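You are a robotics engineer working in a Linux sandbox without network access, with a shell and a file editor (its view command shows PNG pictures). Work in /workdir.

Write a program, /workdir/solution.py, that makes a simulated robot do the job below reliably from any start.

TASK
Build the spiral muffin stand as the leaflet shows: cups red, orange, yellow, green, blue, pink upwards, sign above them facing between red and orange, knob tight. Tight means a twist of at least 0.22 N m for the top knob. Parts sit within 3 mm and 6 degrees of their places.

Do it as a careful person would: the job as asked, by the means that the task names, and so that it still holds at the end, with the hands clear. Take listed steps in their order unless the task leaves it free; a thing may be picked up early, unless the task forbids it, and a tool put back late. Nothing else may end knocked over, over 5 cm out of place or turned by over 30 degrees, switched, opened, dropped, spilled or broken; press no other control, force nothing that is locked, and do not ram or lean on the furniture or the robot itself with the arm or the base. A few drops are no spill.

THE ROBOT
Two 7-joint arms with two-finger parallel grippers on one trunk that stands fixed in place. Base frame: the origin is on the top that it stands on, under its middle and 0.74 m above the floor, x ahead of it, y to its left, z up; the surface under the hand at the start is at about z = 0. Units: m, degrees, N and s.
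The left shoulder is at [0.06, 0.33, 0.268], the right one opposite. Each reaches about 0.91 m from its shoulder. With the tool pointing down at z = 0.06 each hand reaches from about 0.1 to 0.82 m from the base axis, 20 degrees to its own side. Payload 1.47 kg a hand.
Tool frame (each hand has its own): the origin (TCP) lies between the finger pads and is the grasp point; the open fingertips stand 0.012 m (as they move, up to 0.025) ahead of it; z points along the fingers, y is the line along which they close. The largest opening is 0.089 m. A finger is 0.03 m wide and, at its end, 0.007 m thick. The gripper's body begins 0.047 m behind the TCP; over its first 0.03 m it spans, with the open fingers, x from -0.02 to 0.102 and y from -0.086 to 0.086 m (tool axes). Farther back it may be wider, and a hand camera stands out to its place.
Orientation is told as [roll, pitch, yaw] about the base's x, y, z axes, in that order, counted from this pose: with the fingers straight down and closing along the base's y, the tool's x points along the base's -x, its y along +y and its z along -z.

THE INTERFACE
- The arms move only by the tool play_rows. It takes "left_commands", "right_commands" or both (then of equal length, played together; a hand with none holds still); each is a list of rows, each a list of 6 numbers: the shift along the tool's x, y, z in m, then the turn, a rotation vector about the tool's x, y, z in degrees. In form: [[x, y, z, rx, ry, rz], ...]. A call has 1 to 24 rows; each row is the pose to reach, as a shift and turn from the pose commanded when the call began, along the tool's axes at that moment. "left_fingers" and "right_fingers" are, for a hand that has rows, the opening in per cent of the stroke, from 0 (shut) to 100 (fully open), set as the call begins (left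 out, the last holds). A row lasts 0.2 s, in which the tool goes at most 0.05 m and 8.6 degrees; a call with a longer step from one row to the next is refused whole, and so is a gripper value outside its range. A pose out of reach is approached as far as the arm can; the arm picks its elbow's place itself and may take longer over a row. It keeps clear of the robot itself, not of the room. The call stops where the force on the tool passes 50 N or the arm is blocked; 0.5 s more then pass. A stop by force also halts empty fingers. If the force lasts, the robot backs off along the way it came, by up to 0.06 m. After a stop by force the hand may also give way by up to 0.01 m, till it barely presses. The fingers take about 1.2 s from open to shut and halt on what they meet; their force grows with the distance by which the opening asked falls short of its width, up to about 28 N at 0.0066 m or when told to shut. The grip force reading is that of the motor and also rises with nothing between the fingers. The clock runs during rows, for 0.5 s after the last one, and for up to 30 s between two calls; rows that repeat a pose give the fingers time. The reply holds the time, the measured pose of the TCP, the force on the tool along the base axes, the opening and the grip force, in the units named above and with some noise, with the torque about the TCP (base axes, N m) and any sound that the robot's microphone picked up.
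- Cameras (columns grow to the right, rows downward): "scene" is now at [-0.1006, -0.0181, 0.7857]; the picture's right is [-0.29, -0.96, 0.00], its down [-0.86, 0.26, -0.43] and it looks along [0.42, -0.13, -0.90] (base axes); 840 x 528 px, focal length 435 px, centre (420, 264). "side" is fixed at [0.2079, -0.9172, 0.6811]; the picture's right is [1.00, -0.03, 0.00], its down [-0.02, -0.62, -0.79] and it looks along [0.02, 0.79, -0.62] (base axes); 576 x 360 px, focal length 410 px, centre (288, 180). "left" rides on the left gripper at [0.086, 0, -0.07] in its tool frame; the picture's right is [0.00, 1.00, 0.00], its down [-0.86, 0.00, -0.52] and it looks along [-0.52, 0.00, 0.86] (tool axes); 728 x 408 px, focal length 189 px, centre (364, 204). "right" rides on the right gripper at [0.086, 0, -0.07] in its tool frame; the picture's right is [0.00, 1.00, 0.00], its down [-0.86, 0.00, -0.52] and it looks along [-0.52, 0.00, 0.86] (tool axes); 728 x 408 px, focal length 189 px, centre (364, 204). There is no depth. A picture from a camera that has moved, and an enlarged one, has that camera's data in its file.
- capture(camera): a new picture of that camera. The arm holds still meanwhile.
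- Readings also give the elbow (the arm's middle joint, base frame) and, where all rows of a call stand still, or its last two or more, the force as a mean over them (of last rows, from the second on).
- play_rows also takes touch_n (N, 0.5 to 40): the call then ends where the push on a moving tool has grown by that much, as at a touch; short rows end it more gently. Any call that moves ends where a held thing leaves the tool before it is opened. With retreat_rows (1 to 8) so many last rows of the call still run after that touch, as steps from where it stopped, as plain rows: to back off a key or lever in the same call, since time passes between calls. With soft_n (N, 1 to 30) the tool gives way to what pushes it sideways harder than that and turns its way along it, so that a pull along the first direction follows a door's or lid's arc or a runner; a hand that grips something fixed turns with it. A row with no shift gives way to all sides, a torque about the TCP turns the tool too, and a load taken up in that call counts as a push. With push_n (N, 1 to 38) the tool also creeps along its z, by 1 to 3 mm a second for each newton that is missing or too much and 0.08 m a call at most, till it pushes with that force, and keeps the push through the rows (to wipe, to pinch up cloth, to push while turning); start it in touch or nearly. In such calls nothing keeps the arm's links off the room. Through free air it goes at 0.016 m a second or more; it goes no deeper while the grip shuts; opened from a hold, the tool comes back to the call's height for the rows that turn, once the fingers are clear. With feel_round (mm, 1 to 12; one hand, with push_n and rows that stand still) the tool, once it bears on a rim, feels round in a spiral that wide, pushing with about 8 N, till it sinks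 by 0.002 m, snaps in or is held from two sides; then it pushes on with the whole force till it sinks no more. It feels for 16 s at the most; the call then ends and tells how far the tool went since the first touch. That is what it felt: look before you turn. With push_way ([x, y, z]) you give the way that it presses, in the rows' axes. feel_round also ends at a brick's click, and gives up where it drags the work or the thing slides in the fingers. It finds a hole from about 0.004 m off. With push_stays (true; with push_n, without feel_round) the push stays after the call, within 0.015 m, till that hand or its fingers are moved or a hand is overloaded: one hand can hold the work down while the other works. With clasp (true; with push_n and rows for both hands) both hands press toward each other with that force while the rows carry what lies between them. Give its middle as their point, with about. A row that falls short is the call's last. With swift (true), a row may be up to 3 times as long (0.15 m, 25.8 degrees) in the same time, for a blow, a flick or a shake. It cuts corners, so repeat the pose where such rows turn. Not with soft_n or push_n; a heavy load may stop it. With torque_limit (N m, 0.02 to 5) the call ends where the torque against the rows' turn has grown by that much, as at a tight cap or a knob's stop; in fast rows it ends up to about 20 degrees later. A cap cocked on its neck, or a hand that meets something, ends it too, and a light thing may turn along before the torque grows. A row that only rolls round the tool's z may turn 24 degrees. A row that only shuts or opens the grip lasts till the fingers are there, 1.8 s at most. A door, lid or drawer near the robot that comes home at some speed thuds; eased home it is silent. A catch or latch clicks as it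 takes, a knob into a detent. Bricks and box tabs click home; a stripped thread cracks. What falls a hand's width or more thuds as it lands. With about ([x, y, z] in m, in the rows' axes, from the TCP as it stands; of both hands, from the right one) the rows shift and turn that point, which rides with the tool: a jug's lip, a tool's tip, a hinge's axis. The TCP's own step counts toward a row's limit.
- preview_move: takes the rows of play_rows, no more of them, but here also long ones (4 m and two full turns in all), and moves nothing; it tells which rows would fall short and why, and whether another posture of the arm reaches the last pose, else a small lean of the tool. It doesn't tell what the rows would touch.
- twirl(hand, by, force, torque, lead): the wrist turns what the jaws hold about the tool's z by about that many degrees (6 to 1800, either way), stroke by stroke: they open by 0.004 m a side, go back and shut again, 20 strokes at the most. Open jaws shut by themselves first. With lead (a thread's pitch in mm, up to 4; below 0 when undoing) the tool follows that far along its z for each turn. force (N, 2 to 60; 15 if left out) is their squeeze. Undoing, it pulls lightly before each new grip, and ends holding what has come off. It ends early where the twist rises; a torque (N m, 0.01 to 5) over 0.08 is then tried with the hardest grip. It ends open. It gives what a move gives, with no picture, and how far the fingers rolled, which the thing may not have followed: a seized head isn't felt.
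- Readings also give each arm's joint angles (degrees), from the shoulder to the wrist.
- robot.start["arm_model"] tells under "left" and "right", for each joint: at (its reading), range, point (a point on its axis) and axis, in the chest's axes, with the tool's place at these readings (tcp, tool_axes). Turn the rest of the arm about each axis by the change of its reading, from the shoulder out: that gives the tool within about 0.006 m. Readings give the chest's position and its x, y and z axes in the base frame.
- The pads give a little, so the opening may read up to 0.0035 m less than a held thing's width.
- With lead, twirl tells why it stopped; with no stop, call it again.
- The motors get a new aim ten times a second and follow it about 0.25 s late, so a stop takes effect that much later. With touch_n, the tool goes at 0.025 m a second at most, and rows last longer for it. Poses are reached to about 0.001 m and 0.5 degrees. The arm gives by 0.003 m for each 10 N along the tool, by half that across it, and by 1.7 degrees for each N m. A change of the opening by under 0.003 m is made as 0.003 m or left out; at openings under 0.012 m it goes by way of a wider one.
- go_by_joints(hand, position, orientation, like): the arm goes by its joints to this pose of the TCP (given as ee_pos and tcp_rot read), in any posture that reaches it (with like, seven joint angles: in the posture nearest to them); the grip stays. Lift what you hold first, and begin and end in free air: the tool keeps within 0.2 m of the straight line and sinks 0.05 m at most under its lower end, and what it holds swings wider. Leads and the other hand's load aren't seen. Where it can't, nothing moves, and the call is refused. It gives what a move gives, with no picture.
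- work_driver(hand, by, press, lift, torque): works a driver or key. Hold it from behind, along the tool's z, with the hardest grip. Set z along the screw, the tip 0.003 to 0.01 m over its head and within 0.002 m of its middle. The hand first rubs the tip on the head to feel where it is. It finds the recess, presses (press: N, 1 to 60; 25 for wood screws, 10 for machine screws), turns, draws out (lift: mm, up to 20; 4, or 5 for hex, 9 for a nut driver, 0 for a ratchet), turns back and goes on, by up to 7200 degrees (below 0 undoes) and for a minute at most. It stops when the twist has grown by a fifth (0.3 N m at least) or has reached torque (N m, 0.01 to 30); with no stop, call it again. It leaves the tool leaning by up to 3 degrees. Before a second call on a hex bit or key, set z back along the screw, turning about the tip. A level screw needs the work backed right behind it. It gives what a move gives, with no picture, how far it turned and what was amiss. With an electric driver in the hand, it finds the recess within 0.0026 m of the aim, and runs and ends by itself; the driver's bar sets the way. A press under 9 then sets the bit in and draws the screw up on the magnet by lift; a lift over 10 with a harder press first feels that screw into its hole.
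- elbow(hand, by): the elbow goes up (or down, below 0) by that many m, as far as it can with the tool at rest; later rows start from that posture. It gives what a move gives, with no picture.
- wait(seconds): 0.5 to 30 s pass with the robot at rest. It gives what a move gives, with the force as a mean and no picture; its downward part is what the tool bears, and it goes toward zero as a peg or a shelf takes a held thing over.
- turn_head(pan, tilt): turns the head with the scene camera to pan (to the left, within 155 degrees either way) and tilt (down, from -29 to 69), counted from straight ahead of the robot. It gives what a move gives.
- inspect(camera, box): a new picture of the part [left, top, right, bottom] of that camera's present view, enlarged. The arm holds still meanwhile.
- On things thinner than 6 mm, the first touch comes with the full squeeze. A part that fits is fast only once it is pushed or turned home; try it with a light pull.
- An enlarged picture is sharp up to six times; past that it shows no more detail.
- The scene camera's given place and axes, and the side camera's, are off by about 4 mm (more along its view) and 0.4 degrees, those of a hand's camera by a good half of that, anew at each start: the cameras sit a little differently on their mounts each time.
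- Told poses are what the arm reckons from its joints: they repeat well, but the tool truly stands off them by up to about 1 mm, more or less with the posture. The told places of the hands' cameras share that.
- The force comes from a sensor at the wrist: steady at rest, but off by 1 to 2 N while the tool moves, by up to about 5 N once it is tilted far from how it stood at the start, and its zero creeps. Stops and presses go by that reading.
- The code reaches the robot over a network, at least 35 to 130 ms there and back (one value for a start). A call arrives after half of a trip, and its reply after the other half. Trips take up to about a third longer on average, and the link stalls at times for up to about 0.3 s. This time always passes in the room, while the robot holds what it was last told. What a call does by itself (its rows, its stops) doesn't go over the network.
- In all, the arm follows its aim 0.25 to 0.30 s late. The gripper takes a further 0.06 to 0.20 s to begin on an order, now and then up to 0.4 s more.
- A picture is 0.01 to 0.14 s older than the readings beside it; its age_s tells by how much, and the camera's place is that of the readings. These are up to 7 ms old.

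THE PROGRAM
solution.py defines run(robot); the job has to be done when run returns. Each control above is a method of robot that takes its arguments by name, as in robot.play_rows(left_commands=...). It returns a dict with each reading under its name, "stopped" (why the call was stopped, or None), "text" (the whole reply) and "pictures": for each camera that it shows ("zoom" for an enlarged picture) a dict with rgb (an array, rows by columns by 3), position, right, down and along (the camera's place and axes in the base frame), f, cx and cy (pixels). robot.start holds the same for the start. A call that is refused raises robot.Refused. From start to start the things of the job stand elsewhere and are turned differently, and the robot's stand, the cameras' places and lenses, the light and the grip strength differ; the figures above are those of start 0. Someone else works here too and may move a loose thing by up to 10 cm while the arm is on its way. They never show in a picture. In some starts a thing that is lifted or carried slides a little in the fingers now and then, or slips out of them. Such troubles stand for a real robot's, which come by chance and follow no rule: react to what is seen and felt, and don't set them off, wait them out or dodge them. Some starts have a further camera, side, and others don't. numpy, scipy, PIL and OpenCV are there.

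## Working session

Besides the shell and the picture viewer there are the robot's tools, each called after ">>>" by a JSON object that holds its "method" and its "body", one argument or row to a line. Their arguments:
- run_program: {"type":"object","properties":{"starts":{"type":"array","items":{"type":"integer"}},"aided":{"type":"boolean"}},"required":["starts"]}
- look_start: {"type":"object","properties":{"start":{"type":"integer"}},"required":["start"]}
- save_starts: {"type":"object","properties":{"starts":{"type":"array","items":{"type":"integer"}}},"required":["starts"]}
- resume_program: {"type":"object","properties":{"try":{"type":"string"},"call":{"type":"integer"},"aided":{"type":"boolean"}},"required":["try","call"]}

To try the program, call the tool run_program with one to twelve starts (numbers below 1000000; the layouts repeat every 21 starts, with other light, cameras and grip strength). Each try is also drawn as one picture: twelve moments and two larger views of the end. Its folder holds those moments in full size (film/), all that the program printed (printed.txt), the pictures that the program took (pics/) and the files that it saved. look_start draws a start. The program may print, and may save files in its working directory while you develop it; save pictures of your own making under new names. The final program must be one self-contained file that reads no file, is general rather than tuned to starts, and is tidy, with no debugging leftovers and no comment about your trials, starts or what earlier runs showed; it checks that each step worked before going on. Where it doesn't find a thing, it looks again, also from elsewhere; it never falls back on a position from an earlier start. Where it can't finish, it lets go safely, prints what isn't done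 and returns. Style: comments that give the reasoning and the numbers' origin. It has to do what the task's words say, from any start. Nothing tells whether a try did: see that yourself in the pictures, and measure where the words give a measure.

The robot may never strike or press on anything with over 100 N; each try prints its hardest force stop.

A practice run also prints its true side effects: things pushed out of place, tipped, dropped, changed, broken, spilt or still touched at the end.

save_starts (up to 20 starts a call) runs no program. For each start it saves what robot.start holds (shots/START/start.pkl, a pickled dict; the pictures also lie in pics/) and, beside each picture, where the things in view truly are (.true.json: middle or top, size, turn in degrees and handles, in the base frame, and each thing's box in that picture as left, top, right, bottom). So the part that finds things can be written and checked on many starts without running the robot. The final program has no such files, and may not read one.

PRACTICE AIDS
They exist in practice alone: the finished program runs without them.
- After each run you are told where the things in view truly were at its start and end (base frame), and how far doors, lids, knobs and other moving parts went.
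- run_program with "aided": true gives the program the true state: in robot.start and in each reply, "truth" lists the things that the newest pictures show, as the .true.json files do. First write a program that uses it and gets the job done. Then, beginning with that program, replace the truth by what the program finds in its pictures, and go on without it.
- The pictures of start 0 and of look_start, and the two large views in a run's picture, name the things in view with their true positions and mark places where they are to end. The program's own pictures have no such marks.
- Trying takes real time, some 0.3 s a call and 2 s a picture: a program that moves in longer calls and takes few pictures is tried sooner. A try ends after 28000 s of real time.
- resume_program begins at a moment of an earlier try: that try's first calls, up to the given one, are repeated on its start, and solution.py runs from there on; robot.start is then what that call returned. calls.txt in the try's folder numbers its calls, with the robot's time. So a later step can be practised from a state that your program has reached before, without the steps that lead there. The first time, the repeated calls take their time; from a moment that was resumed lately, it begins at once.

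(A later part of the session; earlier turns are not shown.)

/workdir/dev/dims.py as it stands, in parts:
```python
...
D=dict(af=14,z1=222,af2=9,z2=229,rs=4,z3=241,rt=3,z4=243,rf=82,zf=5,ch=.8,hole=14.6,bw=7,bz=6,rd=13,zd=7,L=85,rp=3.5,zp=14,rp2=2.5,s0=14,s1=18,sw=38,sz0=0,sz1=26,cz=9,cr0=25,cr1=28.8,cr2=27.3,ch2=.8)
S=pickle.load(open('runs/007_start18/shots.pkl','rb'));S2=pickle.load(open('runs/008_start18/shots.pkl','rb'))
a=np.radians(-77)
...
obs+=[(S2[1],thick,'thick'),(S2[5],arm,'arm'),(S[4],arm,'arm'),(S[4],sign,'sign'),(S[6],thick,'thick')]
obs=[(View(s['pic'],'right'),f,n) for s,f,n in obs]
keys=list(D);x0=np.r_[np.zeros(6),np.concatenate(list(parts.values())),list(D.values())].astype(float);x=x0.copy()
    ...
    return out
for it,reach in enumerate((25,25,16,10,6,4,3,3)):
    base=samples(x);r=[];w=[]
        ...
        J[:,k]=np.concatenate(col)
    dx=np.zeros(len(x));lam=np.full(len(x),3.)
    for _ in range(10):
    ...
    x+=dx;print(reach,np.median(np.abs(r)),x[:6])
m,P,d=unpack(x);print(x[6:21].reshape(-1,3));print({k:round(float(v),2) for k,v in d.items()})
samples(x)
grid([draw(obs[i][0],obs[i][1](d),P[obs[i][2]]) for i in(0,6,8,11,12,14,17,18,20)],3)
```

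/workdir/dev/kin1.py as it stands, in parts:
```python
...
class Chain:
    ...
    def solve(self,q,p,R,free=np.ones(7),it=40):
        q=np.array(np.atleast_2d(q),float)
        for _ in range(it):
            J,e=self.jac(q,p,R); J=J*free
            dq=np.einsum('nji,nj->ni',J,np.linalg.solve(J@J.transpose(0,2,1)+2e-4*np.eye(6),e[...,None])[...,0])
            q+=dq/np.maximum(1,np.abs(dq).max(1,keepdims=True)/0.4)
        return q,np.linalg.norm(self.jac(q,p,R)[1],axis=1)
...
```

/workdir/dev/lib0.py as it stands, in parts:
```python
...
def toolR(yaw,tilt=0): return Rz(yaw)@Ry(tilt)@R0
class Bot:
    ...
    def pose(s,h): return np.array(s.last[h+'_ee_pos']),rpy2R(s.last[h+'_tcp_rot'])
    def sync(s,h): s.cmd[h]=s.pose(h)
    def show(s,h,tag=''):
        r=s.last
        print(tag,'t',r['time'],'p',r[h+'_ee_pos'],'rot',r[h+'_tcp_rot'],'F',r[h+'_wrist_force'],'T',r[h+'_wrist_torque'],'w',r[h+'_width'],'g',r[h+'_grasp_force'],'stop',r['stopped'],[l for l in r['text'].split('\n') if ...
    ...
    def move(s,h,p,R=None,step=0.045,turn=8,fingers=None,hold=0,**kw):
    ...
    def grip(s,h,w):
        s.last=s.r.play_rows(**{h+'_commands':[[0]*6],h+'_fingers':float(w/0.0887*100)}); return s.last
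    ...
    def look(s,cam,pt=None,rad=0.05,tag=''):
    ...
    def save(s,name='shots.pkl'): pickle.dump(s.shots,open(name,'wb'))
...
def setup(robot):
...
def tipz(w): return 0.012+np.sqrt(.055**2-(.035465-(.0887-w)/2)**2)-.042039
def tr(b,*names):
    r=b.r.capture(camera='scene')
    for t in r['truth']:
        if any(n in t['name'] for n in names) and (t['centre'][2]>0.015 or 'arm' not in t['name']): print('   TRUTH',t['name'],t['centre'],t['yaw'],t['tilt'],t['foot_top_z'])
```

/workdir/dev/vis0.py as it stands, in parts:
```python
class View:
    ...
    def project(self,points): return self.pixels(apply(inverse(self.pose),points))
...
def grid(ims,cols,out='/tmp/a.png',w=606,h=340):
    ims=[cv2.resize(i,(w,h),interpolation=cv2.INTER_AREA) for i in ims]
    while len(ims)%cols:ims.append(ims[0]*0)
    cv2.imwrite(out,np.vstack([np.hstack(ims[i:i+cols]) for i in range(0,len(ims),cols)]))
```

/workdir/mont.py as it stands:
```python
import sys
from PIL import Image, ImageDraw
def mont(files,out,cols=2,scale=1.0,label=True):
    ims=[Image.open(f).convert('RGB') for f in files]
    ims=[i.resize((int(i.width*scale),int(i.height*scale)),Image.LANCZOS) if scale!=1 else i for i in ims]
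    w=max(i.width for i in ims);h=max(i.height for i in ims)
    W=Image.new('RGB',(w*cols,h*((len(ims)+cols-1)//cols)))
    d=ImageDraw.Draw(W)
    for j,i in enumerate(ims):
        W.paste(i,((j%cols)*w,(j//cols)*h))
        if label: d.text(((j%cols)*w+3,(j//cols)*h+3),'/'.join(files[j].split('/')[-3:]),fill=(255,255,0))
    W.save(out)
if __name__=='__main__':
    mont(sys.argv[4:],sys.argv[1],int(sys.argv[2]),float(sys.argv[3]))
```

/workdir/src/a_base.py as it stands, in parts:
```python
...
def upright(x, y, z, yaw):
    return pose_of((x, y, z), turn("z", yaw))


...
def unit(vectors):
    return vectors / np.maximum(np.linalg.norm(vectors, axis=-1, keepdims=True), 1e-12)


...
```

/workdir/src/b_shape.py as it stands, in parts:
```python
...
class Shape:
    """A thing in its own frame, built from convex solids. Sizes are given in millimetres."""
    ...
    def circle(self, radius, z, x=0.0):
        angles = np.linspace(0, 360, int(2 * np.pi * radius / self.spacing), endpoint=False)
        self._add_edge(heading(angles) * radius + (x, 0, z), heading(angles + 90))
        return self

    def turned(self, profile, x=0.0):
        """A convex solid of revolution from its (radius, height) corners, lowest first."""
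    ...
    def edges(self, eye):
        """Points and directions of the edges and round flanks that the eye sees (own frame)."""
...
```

View /tmp/a.png

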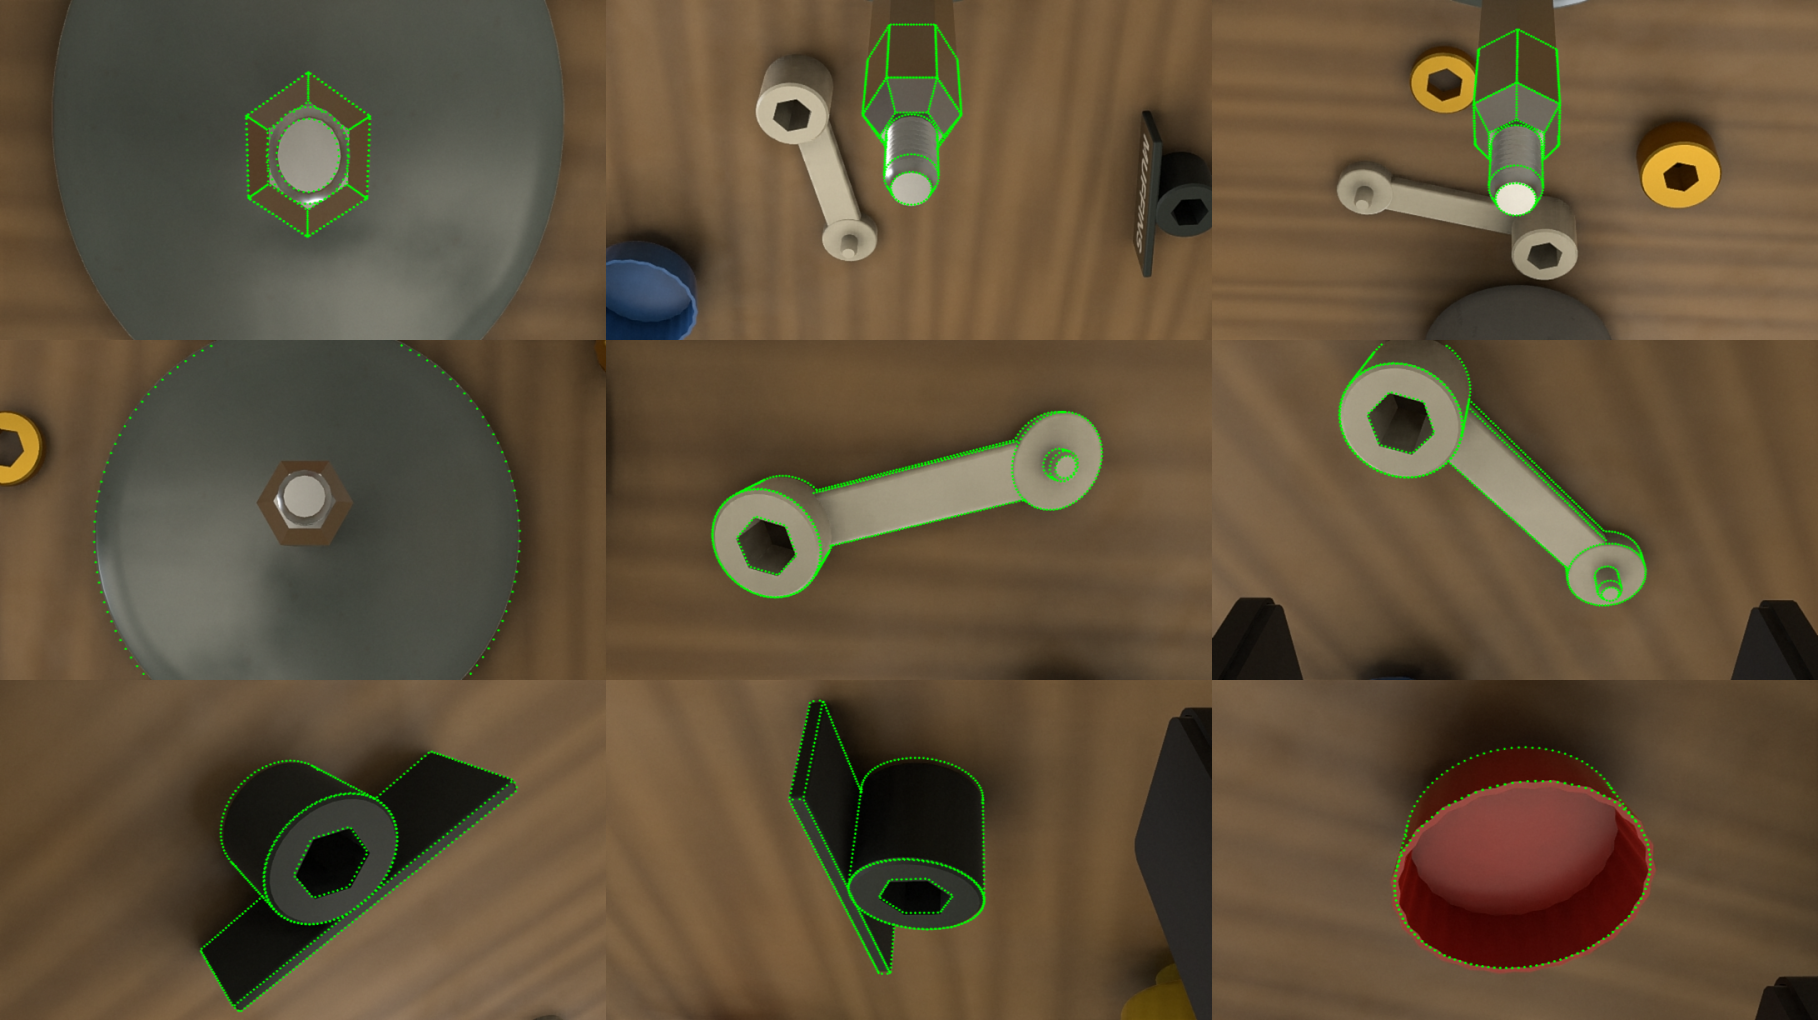

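```bash
cd /workdir; python3 - <<'E'
s=open('dev/dims.py').read()
head,rest=s.split("S=pickle.load",1)
tail='obs=[(View'+rest.split('obs=[(View',1)[1]
open('dev/dims_head.py','w').write(head);open('dev/dims_tail.py','w').write(tail.replace("print(x[6:21].reshape(-1,3))","print(x[6:6+3*len(parts)].reshape(-1,3))").replace("(0,6,8,11,12,14,17,18,20)","SHOW").replace("(25,25,16,10,6,4,3,3)","REACH"))
E
cat > dev/dims2.py <<'E'
exec(open('dev/dims_head.py').read())
S=pickle.load(open('runs/009_start18/shots.pkl','rb'))
def knob(d): return Shape(1).turned([(d['rn'],0),(d['rn'],d['zn'])]).turned([(d['rh'],d['zn']),(d['rh'],d['zh']),(d['rt'],d['zt'])])
D=dict(rn=10,zn=14,rh=16,zh=26,rt=12,zt=30)
K=[s for s in S if s['tag']=='knob']
# rough place by triangulating the head's middle
A=np.zeros((3,3));B=np.zeros(3)
for s,uv in zip(K,((450,262),(355,280),(280,215))):
    v=View(s['pic'],'l');d=unit(v.pose[:3,:3]@np.r_[(np.array(uv)-v.centre)/v.f,1]);M=np.eye(3)-np.outer(d,d);A+=M;B+=M@v.pose[:3,3]
c=np.linalg.solve(A,B)*1e3;print(c)
parts={'knob':[c[0],c[1],0]};obs=[(s,knob,'knob') for s in K];SHOW=(0,1,2);REACH=(30,30,25,25,16,10,6,4,3)
exec(open('dev/dims_tail.py').read().replace("lam=np.full(len(x),3.)","lam=np.full(len(x),.3);lam[:6]=300"))
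a=cv2.imread('/tmp/a.png')
S=pickle.load(open('runs/008_start18/shots.pkl','rb'));S7=pickle.load(open('runs/007_start18/shots.pkl','rb'))
ims=[]
F=Shape(4).turned([(82,0),(82,12)])
for s in (S7[1],S7[3]):
    v=View(s['pic'],'r',np.r_[-.00015,.001,.001,-.1,-.05,-.23]);uv=v.project([.29,0,0]).astype(int);im=cv2.resize(s['pic']['rgb'][...,::-1],None,fx=4,fy=4,interpolation=cv2.INTER_CUBIC)
    for u in v.edges(F,upright(.29,-.0005,0,0))[1]: cv2.circle(im,tuple((u*4+1.5).astype(int)),1,(0,255,0),-1)
    ims.append(im[max(0,uv[1]*4-280):,uv[0]*4-500:uv[0]*4+500][:560])
s=[s for s in pickle.load(open('runs/009_start18/shots.pkl','rb')) if s['tag']=='cupon'][0];ims.append(s['pic']['rgb'][...,::-1][120:,:720])
grid(ims,3);cv2.imwrite('/tmp/a.png',np.vstack([a,cv2.imread('/tmp/a.png')]))
E
python3 dev/dims2.py
```

```text
[419.48  71.42  19.58]Traceback (most recent call last):
  File "/workdir/dev/dims2.py", line 12, in <module>
    exec(open('dev/dims_tail.py').read().replace("lam=np.full(len(x),3.)","lam=np.full(len(x),.3);lam[:6]=300"))
    ~~~~^^^^^^^^^^^^^^^^^^^^^^^^^^^^^^^^^^^^^^^^^^^^^^^^^^^^^^^^^^^^^^^^^^^^^^^^^^^^^^^^^^^^^^^^^^^^^^^^^^^^^^^^
  File "<string>", line 30
    grid([draw(obs[i][0],obs[i][1](d),P[obs[i][2]]) for i inSHOW],3)
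                                                          ^^^^^^
SyntaxError: 'in' expected after for-loop variables
```

View /tmp/a.png

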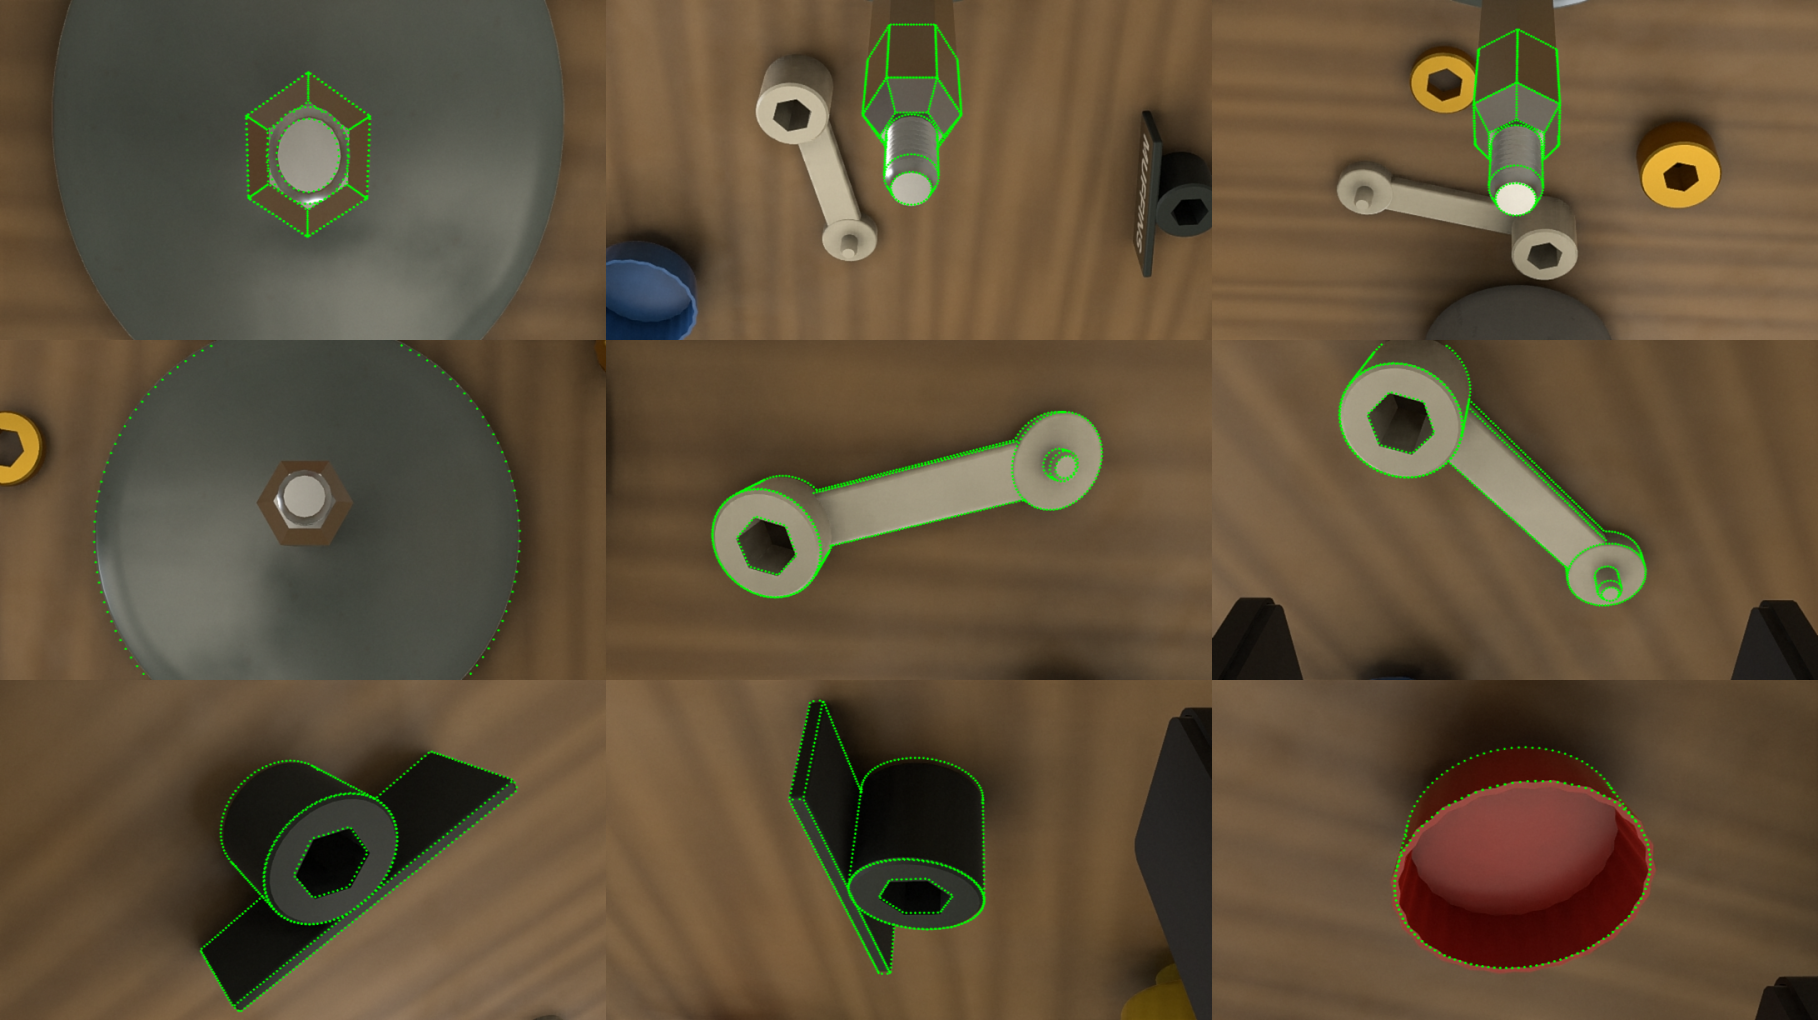

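```bash
cd /workdir; sed -i 's/inSHOW/in SHOW/' dev/dims_tail.py; python3 dev/dims2.py
```

```text
[419.48  71.42  19.58]
30 8.191869556903839 [ 0.01  0.01  0.05 -0.02  0.01  0.  ]
30 7.717162594199181 [ 0.01  0.01  0.05 -0.03  0.02  0.  ]
25 6.906388618052006 [-0.01  0.05  0.   -0.17 -0.05 -0.01]
25 2.2293534874916077 [-0.01  0.07  0.01 -0.24 -0.04  0.  ]
16 2.173203393816948 [-0.03  0.11  0.01 -0.35 -0.09  0.01]
10 1.4716127067804337 [-0.04  0.13  0.02 -0.4  -0.13  0.  ]
6 1.125335082411766 [-0.05  0.14  0.02 -0.43 -0.14 -0.01]
4 1.0727545730769634 [-0.05  0.15  0.01 -0.44 -0.14 -0.02]
3 1.059811307117343 [-0.05  0.15  0.01 -0.44 -0.13 -0.01]
[[419.23  71.64   0.  ]]
{'rn': 11.18, 'zn': 16.91, 'rh': 17.24, 'zh': 27.53, 'rt': 17.07, 'zt': 27.68}
```

View /tmp/a.png

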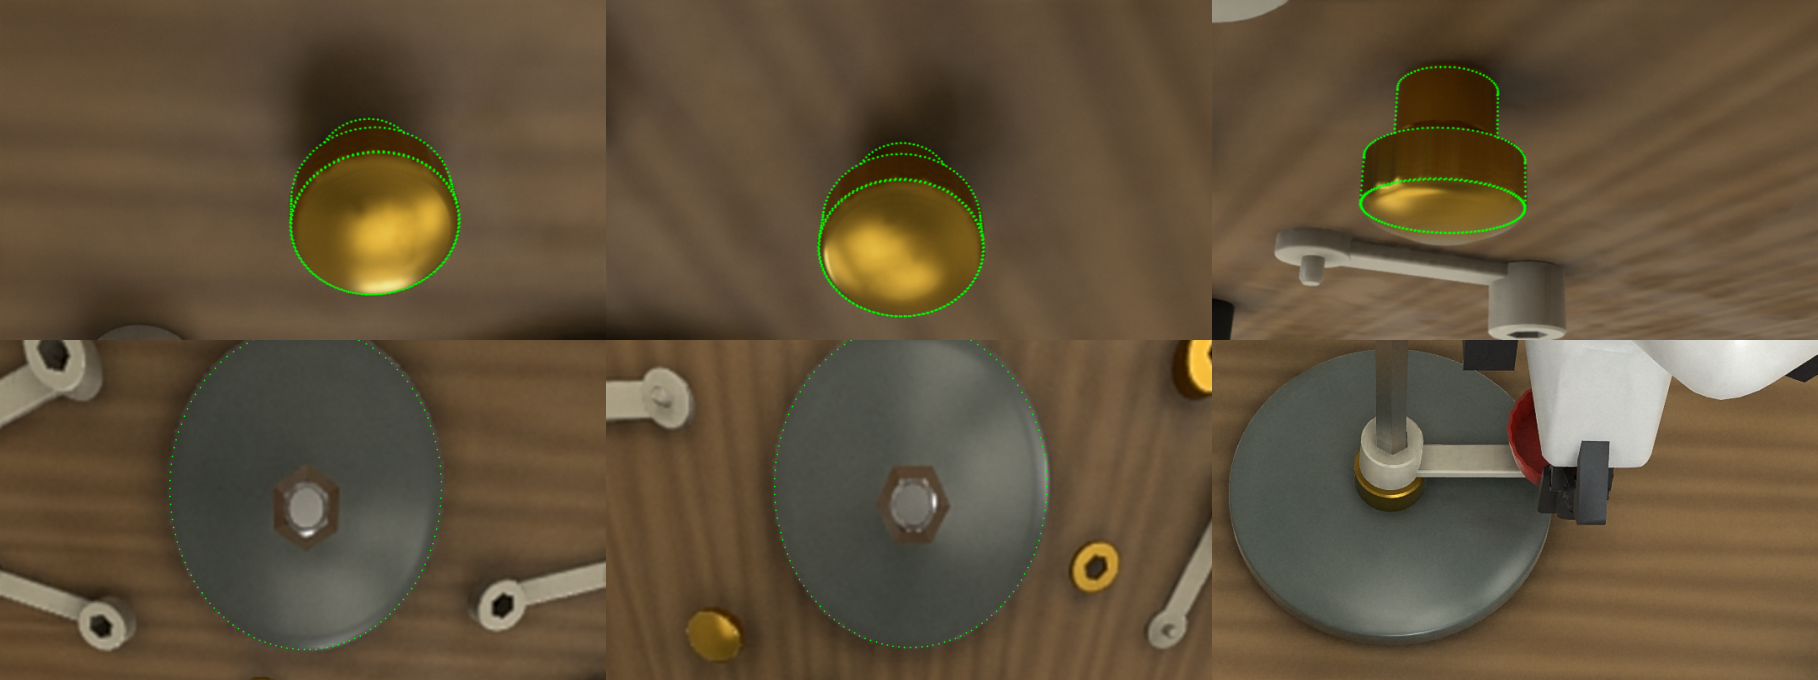

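```bash
cd /workdir; tail -2 runs/009_start18/calls.txt; cat > dev/e7.py <<'E'
def run(robot):
    b,C,go=setup(robot)
    b.look('scene')
    go('right',[0.36,-0.4,0.33],toolR(180))
    h='left';post=np.array([0.29,0,0]);th=36
    a=np.radians(110);c=np.array([0.344,0.167])-0.0415*np.array([np.cos(a),np.sin(a)])
    w=.03;yaw=-110
    R=toolR(yaw,-th);off=np.array([0.008,0,tipz(w)]);ze=0.009+0.008*np.sin(np.radians(th))
    p=np.array([c[0],c[1],ze])-R@off
    go(h,p+[0,0,.27],R);b.move(h,p+[0,0,.02],fingers=55);b.move(h,p,step=0.005,touch_n=8);b.grip(h,0);b.move(h,p+[0,0,.27])
    for dx,dy,dyaw in((0.002,0,0),(0,0.003,0),(0,0,5),(0,0,10),(0,0,20)):
        R=toolR(yaw-20+dyaw,-th);p=post+[dx,dy,ze]-R@off
        b.move(h,p+[0,0,.25],R,hold=2);b.show(h,'TRY %s'%((dx,dy,dyaw),));tr(b,'arm')
        r=b.move(h,p+[0,0,.20],step=0.004,touch_n=4);b.show(h,' down');print('  bottom',b.pose(h)[0][2]-p[2]);tr(b,'arm','foot')
        b.move(h,b.cmd[h][0]*[1,1,0]+[0,0,p[2]+.25],step=.01)
    R=toolR(yaw,-th);p=np.array([c[0],c[1],ze])-R@off
    b.move(h,p+[0,0,.27],R);b.move(h,p+[0,0,.01]);b.move(h,p,touch_n=4);b.grip(h,.05);b.move(h,p+[0,0,.3])
    k=np.array([.4192,.0716,0]);R=toolR(200);zt=.014+tipz(.034)
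    go(h,k+[0,0,.3],R);b.move(h,k+[0,0,zt+.02],fingers=60);b.move(h,k+[0,0,zt],touch_n=5);b.grip(h,0);b.show(h,'knob')
    b.move(h,k+[0,0,.3]);b.move(h,post+[0.001,0,zt+.255],hold=2);b.show(h,'over');b.look(h,post+[0,0,.255],.03,'knobheld')
    b.move(h,post+[0.001,0,zt+.22],step=.002,touch_n=3);b.show(h,'touch');print('  bottom',b.pose(h)[0][2]-zt)
    for i in range(4):
        b.last=robot.twirl(hand=h,by=1080,force=15,torque=0.3,lead=1.25);b.sync(h);b.show(h,'twirl');print('  bottom',b.pose(h)[0][2]-zt,[k for k in b.last if k[:4] not in('left','righ')]);tr(b,'foot','knob')
        b.look(h,post+[0,0,.245],.03,'knobon')
    b.save()
E
cat dev/lib0.py dev/kin1.py dev/e7.py > solution.py
```

```text
92 116.9 s play_rows
93 117.0 s capture
```

>>> {"method": "resume_program", "body": {
  "try": "009_start18",
  "call": 93,
  "aided": true
}}

```text
start 18: the program ran to its end; ended at 369 s after 57 calls; force stops 0; side effects: none; picture: runs/010_start18/film.png
truly, at the start (base frame, m): stand foot middle [0.29, 0.0, 0.122], turned -90.0 degrees; thick collar middle [0.129, -0.071, 0.009], turned 46.0 degrees; stand arm middle [0.127, 0.217, 0.013], turned 48.0 degrees; red muffin cup middle [0.314, -0.347, 0.014], turned -93.0 degrees; stand arm middle [0.238, 0.173, 0.013], turned 71.0 degrees; orange muffin cup middle [0.413, 0.309, 0.014], turned 91.0 degrees; stand arm middle [0.344, 0.167, 0.013], turned 110.0 degrees; yellow muffin cup middle [0.485, -0.271, 0.014], turned -80.0 degrees; stand arm middle [0.101, 0.028, 0.013], turned 76.0 degrees; green muffin cup middle [0.196, 0.32, 0.014], turned -93.0 degrees; stand arm middle [0.471, -0.052, 0.013], turned -179.0 degrees; blue muffin cup middle [0.159, -0.232, 0.014], turned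 -96.0 degrees; stand arm middle [0.249, -0.167, 0.013], turned -77.0 degrees; pink muffin cup middle [0.327, 0.334, 0.014], turned -84.0 degrees; name sign middle [0.409, -0.177, 0.013], turned -86.0 degrees; thin collar middle [0.17, 0.032, 0.004], turned -159.0 degrees
truly, at the end (base frame, m): stand foot middle [0.29, 0.0, 0.122], turned -92.0 degrees; thick collar middle [0.29, 0.0, 0.031], turned 28.0 degrees; stand arm middle [0.127, 0.217, 0.013], turned 48.0 degrees; red muffin cup middle [0.288, -0.085, 0.059], turned -96.0 degrees; stand arm middle [0.238, 0.173, 0.013], turned 71.0 degrees; orange muffin cup middle [0.413, 0.309, 0.014], turned 91.0 degrees; stand arm middle [0.342, 0.167, 0.013], turned 111.0 degrees; yellow muffin cup middle [0.485, -0.271, 0.014], turned -80.0 degrees; stand arm middle [0.101, 0.028, 0.013], turned 76.0 degrees; green muffin cup middle [0.196, 0.32, 0.014], turned -93.0 degrees; stand arm middle [0.471, -0.052, 0.013], turned -179.0 degrees; blue muffin cup middle [0.159, -0.232, 0.014], turned -96.0 degrees; stand arm middle [0.289, -0.042, 0.052], turned -92.0 degrees; pink muffin cup middle [0.327, 0.334, 0.014], turned -84.0 degrees; name sign middle [0.409, -0.177, 0.013], turned -86.0 degrees; thin collar middle [0.17, 0.032, 0.004], turned -159.0 degrees
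knob t 168.9 p [0.419, 0.0718, 0.0384] rot [0.0, 0.1, -160.0] F [0.4, 0.7, 1.0] T [-0.12, 0.02, 0.01] w 0.0335 g 28.6 stop None []
over t 172.8 p [0.291, 0.0005, 0.2932] rot [0.0, 0.0, -160.0] F [0.0, 0.7, -0.7] T [-0.1, 0.01, 0.0] w 0.0335 g 28.1 stop None []
touch t 175.2 p [0.2912, 0.0001, 0.2815] rot [0.0, 0.1, -160.0] F [0.1, 0.8, 0.8] T [-0.09, 0.01, 0.01] w 0.0335 g 28.2 stop stopped in row 9 (left hand): the force on the tool changed by as much as was asked; the commanded pose now lies on the row's line, as far along as the tool got ["stopped in row 9 (left hand): the force on the tool changed by as much as was asked; the commanded pose now lies on the row's line, as far along as the tool got"]
  bottom 0.2431409598239054
twirl t 242.1 p [0.29, -0.0, 0.2776] rot [0.4, 0.4, 19.9] F [-0.7, 0.7, 0.6] T [-0.12, -0.1, 0.0] w 0.05 g 0.1 stop None ['fingers rolled: 1080.0', 'strokes: 7']
  bottom 0.23924095982390545 ['stopped', 'text', 'time', 'chest position', 'chest axes', 'head pan, tilt', 'fingers rolled', 'strokes', 'truth', 'pictures']
   TRUTH stand foot [0.29, 0.0, 0.122] -90.0 0 [0.0, 0.243]
twirl t 308.1 p [0.2906, -0.0003, 0.2748] rot [0.1, 0.5, -30.6] F [-0.1, 0.5, 0.6] T [-0.09, -0.01, 0.0] w 0.0496 g 0.2 stop None ['fingers rolled: 950.0', 'strokes: 6']
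  bottom 0.23644095982390542 ['stopped', 'text', 'time', 'chest position', 'chest axes', 'head pan, tilt', 'fingers rolled', 'strokes', 'truth', 'pictures']
   TRUTH stand foot [0.29, 0.0, 0.122] -90.0 0 [0.0, 0.243]
twirl t 355.1 p [0.2901, 0.0005, 0.2742] rot [0.4, -0.3, 138.4] F [-0.1, 0.9, 0.5] T [-0.15, -0.01, 0.0] w 0.0488 g 0.0 stop the twist at the wrist rose to the torque asked for ['fingers rolled: 362.0', 'strokes: 5', 'stopped: the twist at the wrist rose to the torque asked for']
  bottom 0.23584095982390543 ['stopped', 'text', 'time', 'chest position', 'chest axes', 'head pan, tilt', 'fingers rolled', 'strokes', 'truth', 'pictures']
   TRUTH stand foot [0.29, 0.0, 0.122] -92.0 0 [0.0, 0.243]
twirl t 368.4 p [0.2905, 0.0006, 0.275] rot [0.3, -0.2, 126.7] F [-0.1, 0.5, 0.5] T [-0.07, -0.01, 0.01] w 0.0492 g 0.1 stop the twist at the wrist rose to the torque asked for ['fingers rolled: 0.0', 'strokes: 2', 'stopped: the twist at the wrist rose to the torque asked for']
  bottom 0.23664095982390546 ['stopped', 'text', 'time', 'chest position', 'chest axes', 'head pan, tilt', 'fingers rolled', 'strokes', 'truth', 'pictures']
   TRUTH stand foot [0.29, 0.0, 0.122] -92.0 0 [0.0, 0.243]
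```

```bash
cd /workdir; d=$(ls -d runs/010*); grep -v "0.052\]" $d/printed.txt | cut -c1-175 | head -34; python3 mont.py /tmp/a.png 3 0.6 $(ls $d/pics/*zoom.png | tail -5)
```

```text
TRY (0.002, 0, 0) t 130.7 p [0.2966, 0.006, 0.2878] rot [-0.1, -36.1, -130.1] F [-0.2, 0.5, 0.0] T [-0.05, -0.05, 0.06] w 0.0296 g 28.2 stop None []
   TRUTH stand arm [0.291, 0.041, 0.263] 90.0 0 [0.25, 0.276]
 down t 133.2 p [0.2967, 0.0061, 0.2632] rot [-0.1, -36.1, -130.0] F [-0.1, 0.6, 0.2] T [-0.05, -0.05, 0.05] w 0.0291 g 27.9 stop stopped in row 9 (left hand): the force on th
  bottom 0.22487743390592108
   TRUTH stand foot [0.29, 0.0, 0.122] -90.0 0 [0.0, 0.243]
   TRUTH stand arm [0.291, 0.041, 0.238] 91.0 1 [0.225, 0.251]
TRY (0, 0.003, 0) t 135.8 p [0.2959, 0.0093, 0.2883] rot [-0.1, -36.1, -130.0] F [-0.3, 0.3, -0.1] T [-0.03, -0.06, 0.04] w 0.0291 g 27.4 stop None []
   TRUTH stand arm [0.29, 0.044, 0.263] 91.0 1 [0.25, 0.276]
 down t 138.1 p [0.2957, 0.0082, 0.2638] rot [0.0, -36.2, -130.1] F [0.0, -1.3, 0.0] T [-0.08, 0.01, 0.01] w 0.0291 g 28.3 stop stopped in row 8 (left hand): the force on the 
  bottom 0.22547743390592107
   TRUTH stand foot [0.29, 0.0, 0.122] -90.0 0 [0.0, 0.243]
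   TRUTH stand arm [0.29, 0.043, 0.239] 91.0 1 [0.226, 0.252]
TRY (0, 0, 5) t 140.7 p [0.2942, 0.0077, 0.2887] rot [0.5, -35.7, -125.1] F [0.1, 0.4, -0.1] T [-0.04, -0.01, 0.02] w 0.0291 g 28.3 stop None []
   TRUTH stand arm [0.285, 0.042, 0.264] 96.0 0 [0.251, 0.277]
 down t 143.3 p [0.2946, 0.007, 0.2612] rot [0.5, -35.7, -125.1] F [0.1, 0.7, 1.0] T [-0.05, -0.01, 0.02] w 0.0291 g 28.1 stop stopped in row 9 (left hand): the force on the t
  bottom 0.22287743390592107
   TRUTH stand foot [0.29, 0.0, 0.122] -90.0 0 [0.0, 0.243]
   TRUTH stand arm [0.286, 0.041, 0.236] 96.0 0 [0.223, 0.249]
TRY (0, 0, 10) t 145.9 p [0.2944, 0.0079, 0.2882] rot [-0.1, -36.0, -119.9] F [0.1, 0.1, -0.3] T [-0.02, 0.01, 0.0] w 0.0291 g 28.1 stop None []
   TRUTH stand arm [0.282, 0.041, 0.263] 101.0 1 [0.25, 0.276]
 down t 148.4 p [0.2944, 0.0074, 0.2615] rot [-0.1, -36.1, -120.0] F [0.1, 0.6, 1.0] T [-0.08, -0.02, 0.02] w 0.0291 g 28.1 stop stopped in row 9 (left hand): the force on the
  bottom 0.2231774339059211
   TRUTH stand foot [0.29, 0.0, 0.122] -90.0 0 [0.0, 0.243]
   TRUTH stand arm [0.283, 0.041, 0.237] 101.0 1 [0.223, 0.25]
TRY (0, 0, 20) t 151.2 p [0.2929, 0.0078, 0.2886] rot [-0.2, -36.1, -110.0] F [-0.2, 0.3, -0.4] T [-0.05, -0.03, 0.04] w 0.0291 g 27.6 stop None []
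   TRUTH stand arm [0.275, 0.039, 0.264] 111.0 1 [0.25, 0.277]
 down t 153.6 p [0.2932, 0.0077, 0.2623] rot [-0.3, -36.0, -110.0] F [0.5, 1.1, 0.0] T [0.06, -0.01, 0.0] w 0.0291 g 28.0 stop stopped in row 9 (left hand): the force on the t
  bottom 0.22397743390592106
   TRUTH stand foot [0.29, 0.0, 0.122] -90.0 0 [0.0, 0.243]
   TRUTH stand arm [0.276, 0.039, 0.237] 111.0 1 [0.224, 0.251]
knob t 168.9 p [0.419, 0.0718, 0.0384] rot [0.0, 0.1, -160.0] F [0.4, 0.7, 1.0] T [-0.12, 0.02, 0.01] w 0.0335 g 28.6 stop None []
over t 172.8 p [0.291, 0.0005, 0.2932] rot [0.0, 0.0, -160.0] F [0.0, 0.7, -0.7] T [-0.1, 0.01, 0.0] w 0.0335 g 28.1 stop None []
touch t 175.2 p [0.2912, 0.0001, 0.2815] rot [0.0, 0.1, -160.0] F [0.1, 0.8, 0.8] T [-0.09, 0.01, 0.01] w 0.0335 g 28.2 stop stopped in row 9 (left hand): the force on the too
  bottom 0.2431409598239054
```

View /tmp/a.png

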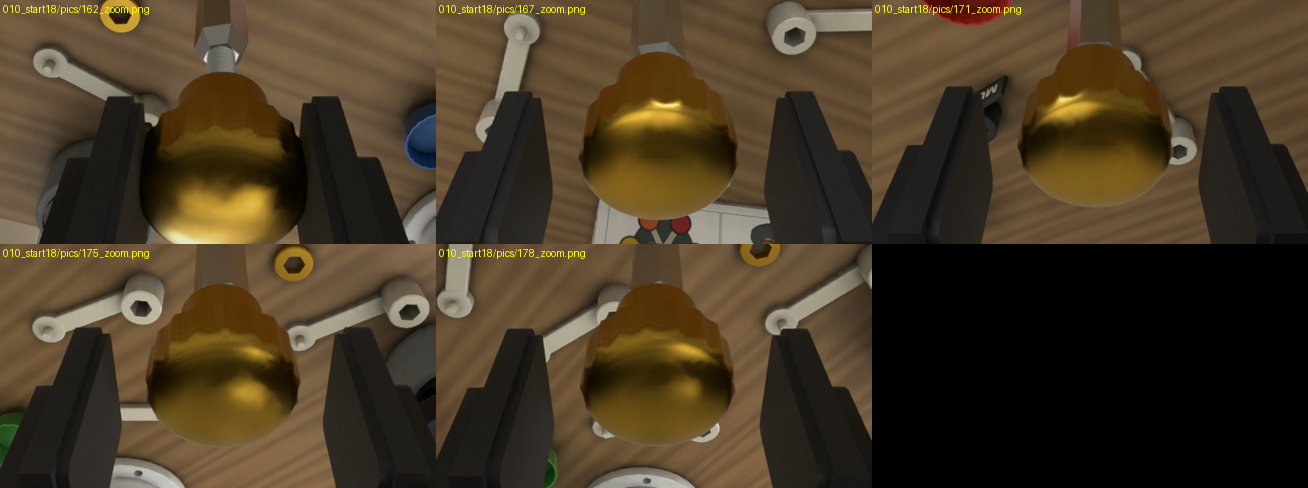

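```bash
cd /workdir; sed -n 94,104p runs/010_start18/calls.txt | tr '\n' ';'; cat > dev/e8.py <<'E'
def run(robot):
    b,C,go=setup(robot)
    h='left';post=np.array([0.29,0,0]);th=36
    w=.03;yaw=-110;off=np.array([0.008,0,tipz(w)]);ze=0.009+0.008*np.sin(np.radians(th))
    def sh(tag,p):
        r=b.last;print(tag,'t',r['time'],'rel',np.round((b.pose(h)[0]-p)*1000,1),r[h+'_tcp_rot'],'F',r[h+'_wrist_force'],'T',r[h+'_wrist_torque'],(r['stopped'] or '')[:90],[l[:150] for l in r['text'].split('\n') if not l.startswith(('left_','right','time','chest','head','stopped','left joints'))])
    for mode,dx,dy,dyaw in(('soft',0.002,0,0),('soft',0,0.0025,0),('soft',0.001,0.001,5),('push',0.002,0,0),('feel',0,0.0025,0),('wig',0.0015,-0.001,8)):
        R=toolR(yaw-20+dyaw,-th);p0=post+[0,0,ze]-R@off;p=p0+[dx,dy,0]
        b.move(h,p+[0,0,.25],R,hold=2);sh('TRY %s'%((mode,dx,dy,dyaw),),p0)
        b.move(h,p+[0,0,.232],step=0.004,touch_n=4);sh(' stud',p0)
        down=[float(x) for x in R.T@[0,0,-1]]
        if mode=='soft':
            b.move(h,p+[0,0,.215],step=0.001,touch_n=6,soft_n=1);sh(' soft',p0)
        if mode=='push':
            b.move(h,p+[0,0,.215],step=0.002,touch_n=3);sh(' touch',p0)
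            b.move(h,b.cmd[h][0],hold=10,push_n=4,push_way=down,soft_n=1);sh(' push',p0)
        if mode=='feel':
            b.move(h,p+[0,0,.215],step=0.002,touch_n=3);sh(' touch',p0)
            b.move(h,b.cmd[h][0],hold=3,push_n=4,push_way=down,feel_round=2);sh(' feel',p0)
        if mode=='wig':
            b.move(h,p+[0,0,.215],step=0.001,touch_n=4,soft_n=1);sh(' soft',p0)
            pt=[float(x) for x in off]
            rows=[[0,0,0]+[float(x) for x in np.array(down)*a] for a in np.r_[np.linspace(-1,-6,6),np.linspace(-5,12,18)]]
            b.last=robot.play_rows(left_commands=rows,about=pt,push_n=3,push_way=down);b.sync(h);sh(' wig',p0)
        b.move(h,b.cmd[h][0],hold=2);sh(' rest',p0);tr(b,'arm','foot')
        b.move(h,b.cmd[h][0]*[1,1,0]+[0,0,p[2]+.25],step=.01)
E
cat dev/lib0.py dev/kin1.py dev/e8.py > solution.py
```

```text
94 117.1 s capture;95 120.6 s go_by_joints;96 122.3 s go_by_joints;97 124.1 s play_rows;98 125.6 s play_rows;99 127.0 s play_rows;100 128.9 s play_rows;101 130.7 s play_rows;102 130.8 s capture;103 133.2 s play_rows;104 133.2 s capture;
```

>>> {"method": "resume_program", "body": {
  "try": "010_start18",
  "call": 100,
  "aided": true
}}

```text
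start 18: the program ran to its end; ended at 198 s after 39 calls; force stops 0; side effects: tree arm is still touched; picture: runs/011_start18/film.png
truly, at the start (base frame, m): stand foot middle [0.29, 0.0, 0.122], turned -90.0 degrees; thick collar middle [0.129, -0.071, 0.009], turned 46.0 degrees; stand arm middle [0.127, 0.217, 0.013], turned 48.0 degrees; red muffin cup middle [0.314, -0.347, 0.014], turned -93.0 degrees; stand arm middle [0.238, 0.173, 0.013], turned 71.0 degrees; orange muffin cup middle [0.413, 0.309, 0.014], turned 91.0 degrees; stand arm middle [0.344, 0.167, 0.013], turned 110.0 degrees; yellow muffin cup middle [0.485, -0.271, 0.014], turned -80.0 degrees; stand arm middle [0.101, 0.028, 0.013], turned 76.0 degrees; green muffin cup middle [0.196, 0.32, 0.014], turned -93.0 degrees; stand arm middle [0.471, -0.052, 0.013], turned -179.0 degrees; blue muffin cup middle [0.159, -0.232, 0.014], turned -96.0 degrees; stand arm middle [0.249, -0.167, 0.013], turned -77.0 degrees; pink muffin cup middle [0.327, 0.334, 0.014], turned -84.0 degrees; name sign middle [0.409, -0.177, 0.013], turned -86.0 degrees; thin collar middle [0.17, 0.032, 0.004], turned -159.0 degrees
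truly, at the end (base frame, m): stand foot middle [0.29, 0.0, 0.122], turned -90.0 degrees; thick collar middle [0.29, 0.0, 0.031], turned 30.0 degrees; stand arm middle [0.127, 0.217, 0.013], turned 48.0 degrees; red muffin cup middle [0.29, -0.085, 0.059], turned -95.0 degrees; stand arm middle [0.238, 0.173, 0.013], turned 71.0 degrees; orange muffin cup middle [0.413, 0.309, 0.014], turned 91.0 degrees; stand arm middle [0.293, 0.041, 0.263], turned 87.0 degrees; yellow muffin cup middle [0.485, -0.271, 0.014], turned -80.0 degrees; stand arm middle [0.101, 0.028, 0.013], turned 76.0 degrees; green muffin cup middle [0.196, 0.32, 0.014], turned -93.0 degrees; stand arm middle [0.471, -0.052, 0.013], turned -179.0 degrees; blue muffin cup middle [0.159, -0.232, 0.014], turned -96.0 degrees; stand arm middle [0.29, -0.042, 0.052], turned -90.0 degrees; pink muffin cup middle [0.327, 0.334, 0.014], turned -84.0 degrees; name sign middle [0.409, -0.177, 0.013], turned -86.0 degrees; thin collar middle [0.17, 0.032, 0.004], turned -159.0 degrees
, -35.9, -129.9] F [0.2, 0.5, 0.0] T [-0.05, 0.0, 0.03]  []
 stud t 159.8 rel [  2.3  -0.6 231.8] [-0.1, -35.9, -129.9] F [-0.1, 0.4, -0.2] T [-0.05, -0.02, 0.04]  []
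 touch t 161.4 rel [  1.9  -0.3 226.2] [-0.1, -35.9, -129.9] F [-0.6, 0.9, 0.0] T [-0.02, -0.03, 0.04] stopped in row 5 (left hand): the force on the tool changed by as much as was asked; the c []
 push t 164.2 rel [  0.9   0.4 221.2] [-0.4, -36.1, -129.8] F [-0.4, 0.4, 0.0] T [-0.03, -0.06, 0.05]  []
 rest t 165.5 rel [  0.9   0.4 221.5] [-0.4, -36.1, -129.8] F [-0.4, 0.5, 0.0] T [-0.02, -0.03, 0.03]  []
   TRUTH stand foot [0.29, 0.0, 0.122] -90.0 0 [0.0, 0.243]
   TRUTH stand arm [0.29, 0.041, 0.235] 91.0 1 [0.221, 0.248]
   TRUTH stand arm [0.29, -0.042, 0.052] -90.0 1 [0.038, 0.067]
TRY ('feel', 0, 0.0025, 0) t 168.1 rel [  0.5   2.2 250.5] [-0.3, -36.1, -129.8] F [-0.1, 0.2, 0.2] T [0.0, -0.05, 0.02]  []
 stud t 169.7 rel [  0.6   2.3 232.1] [-0.4, -36.1, -129.8] F [-0.2, 0.2, 0.3] T [0.01, -0.06, 0.04]  []
 touch t 171.8 rel [  0.9   1.3 223.3] [0.0, -36.3, -130.0] F [-0.2, -0.4, 0.7] T [-0.1, -0.06, 0.06] stopped in row 7 (left hand): the force on the tool changed by as much as was asked; the c []
 feel t 181.0 rel [  0.6   0.2 166.2] [-0.7, -35.5, -129.7] F [-0.1, -2.2, 1.7] T [-0.16, -0.06, 0.05]  ['the left tool went since the first touch: [-0.0004, -0.0011, -0.0568]']
 rest t 182.3 rel [  0.6   0.2 165.9] [-0.7, -35.4, -129.7] F [0.2, -2.5, 1.0] T [-0.16, -0.06, 0.05]  []
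   TRUTH stand foot [0.29, 0.0, 0.122] -90.0 0 [0.0, 0.243]
   TRUTH stand arm [0.289, 0.042, 0.18] 91.0 1 [0.166, 0.193]
   TRUTH stand arm [0.29, -0.041, 0.052] -90.0 1 [0.038, 0.067]
TRY ('wig', 0.0015, -0.001, 8) t 186.2 rel [ 1.500e+00 -2.000e-01  2.501e+02] [-0.2, -36.2, -122.1] F [-0.2, 0.7, 0.1] T [-0.07, -0.04, 0.05]  []
 stud t 187.9 rel [  1.7  -0.6 232.6] [-0.2, -36.2, -122.1] F [-0.4, 0.4, 0.4] T [-0.01, -0.08, 0.05]  []
 soft t 190.4 rel [  1.4  -0.3 225.4] [-0.3, -36.2, -122.0] F [-0.2, 1.1, 0.7] T [-0.01, -0.04, 0.04] stopped in row 10 (left hand): the force on the tool changed by as much as was asked; the  []
 wig t 195.8 rel [  2.3  -0.9 221.6] [-0.5, -36.3, -134.1] F [-3.4, 3.7, 1.8] T [0.07, 0.03, 0.05]  []
 rest t 197.1 rel [  2.3  -0.9 221.4] [-0.5, -36.3, -134.1] F [-3.3, 3.7, 1.5] T [0.08, 0.03, 0.05]  []
   TRUTH stand foot [0.29, 0.0, 0.122] -90.0 0 [0.0, 0.243]
   TRUTH stand arm [0.293, 0.041, 0.234] 87.0 1 [0.221, 0.248]
   TRUTH stand arm [0.29, -0.042, 0.052] -90.0 1 [0.038, 0.067]
```

```bash
cd /workdir; d=$(ls -d runs/011*); grep -v "0.052\]" $d/printed.txt | cut -c1-250 | head -22
```

```text
TRY ('soft', 0.002, 0, 0) t 130.7 rel [  1.7   0.6 249.8] [0.0, -36.1, -130.2] F [-0.2, 0.5, 0.0] T [-0.05, -0.05, 0.06]  []
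 stud t 132.3 rel [  2.    0.6 232.5] [0.0, -36.1, -130.2] F [0.0, 0.2, 0.1] T [0.0, -0.03, 0.02]  []
 soft t 135.5 rel [  1.3   0.5 222.9] [-0.3, -36.3, -130.1] F [-0.9, 0.3, -0.2] T [-0.01, -0.02, 0.03] stopped in row 13 (left hand): the force on the tool changed by as much as was asked; the  []
 rest t 136.7 rel [  1.5   0.5 223.3] [-0.2, -36.3, -130.2] F [-0.8, 0.6, -0.1] T [-0.01, -0.01, 0.03]  []
   TRUTH stand foot [0.29, 0.0, 0.122] -90.0 0 [0.0, 0.243]
   TRUTH stand arm [0.291, 0.041, 0.236] 90.0 1 [0.223, 0.25]
TRY ('soft', 0, 0.0025, 0) t 139.3 rel [-1.000e-01  2.500e+00  2.506e+02] [0.3, -35.9, -130.0] F [-0.3, 0.1, -0.4] T [-0.03, -0.04, 0.04]  []
 stud t 141.0 rel [  0.3   2.4 232.7] [0.3, -35.9, -130.0] F [-0.3, 0.4, 0.1] T [-0.03, -0.06, 0.06]  []
 soft t 145.2 rel [  0.4   0.9 215.4] [0.4, -36.1, -130.1] F [-0.3, 0.0, 0.2] T [-0.04, -0.07, 0.06]  []
 rest t 146.5 rel [  0.4   0.9 215.6] [0.4, -36.1, -130.1] F [-0.5, 0.2, 0.0] T [-0.02, -0.08, 0.06]  []
   TRUTH stand foot [0.29, 0.0, 0.122] -90.0 0 [0.0, 0.243]
   TRUTH stand arm [0.29, 0.042, 0.228] 91.0 1 [0.215, 0.242]
TRY ('soft', 0.001, 0.001, 5) t 149.3 rel [  1.1   1.5 250.5] [0.2, -36.2, -125.2] F [-0.2, 0.3, 0.0] T [-0.02, -0.04, 0.04]  []
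 stud t 150.9 rel [  1.    1.  231.6] [0.2, -36.2, -125.2] F [-0.3, 0.5, -0.3] T [-0.07, -0.05, 0.06]  []
 soft t 154.3 rel [  0.4   1.1 222.7] [0.4, -36.5, -125.4] F [-0.2, -0.3, 1.4] T [0.01, -0.03, 0.0] stopped in row 14 (left hand): the force on the tool changed by as much as was asked; the  []
 rest t 155.5 rel [  0.4   1.  222.8] [0.4, -36.4, -125.4] F [-0.2, -0.1, 0.9] T [0.02, -0.04, 0.01]  []
   TRUTH stand foot [0.29, 0.0, 0.122] -90.0 0 [0.0, 0.243]
   TRUTH stand arm [0.286, 0.041, 0.235] 96.0 1 [0.222, 0.249]
TRY ('push', 0.002, 0, 0) t 158.1 rel [  1.9  -0.5 250. ] [0.0, -35.9, -129.9] F [0.2, 0.5, 0.0] T [-0.05, 0.0, 0.03]  []
 stud t 159.8 rel [  2.3  -0.6 231.8] [-0.1, -35.9, -129.9] F [-0.1, 0.4, -0.2] T [-0.05, -0.02, 0.04]  []
 touch t 161.4 rel [  1.9  -0.3 226.2] [-0.1, -35.9, -129.9] F [-0.6, 0.9, 0.0] T [-0.02, -0.03, 0.04] stopped in row 5 (left hand): the force on the tool changed by as much as was asked; the c []
 push t 164.2 rel [  0.9   0.4 221.2] [-0.4, -36.1, -129.8] F [-0.4, 0.4, 0.0] T [-0.03, -0.06, 0.05]  []
```

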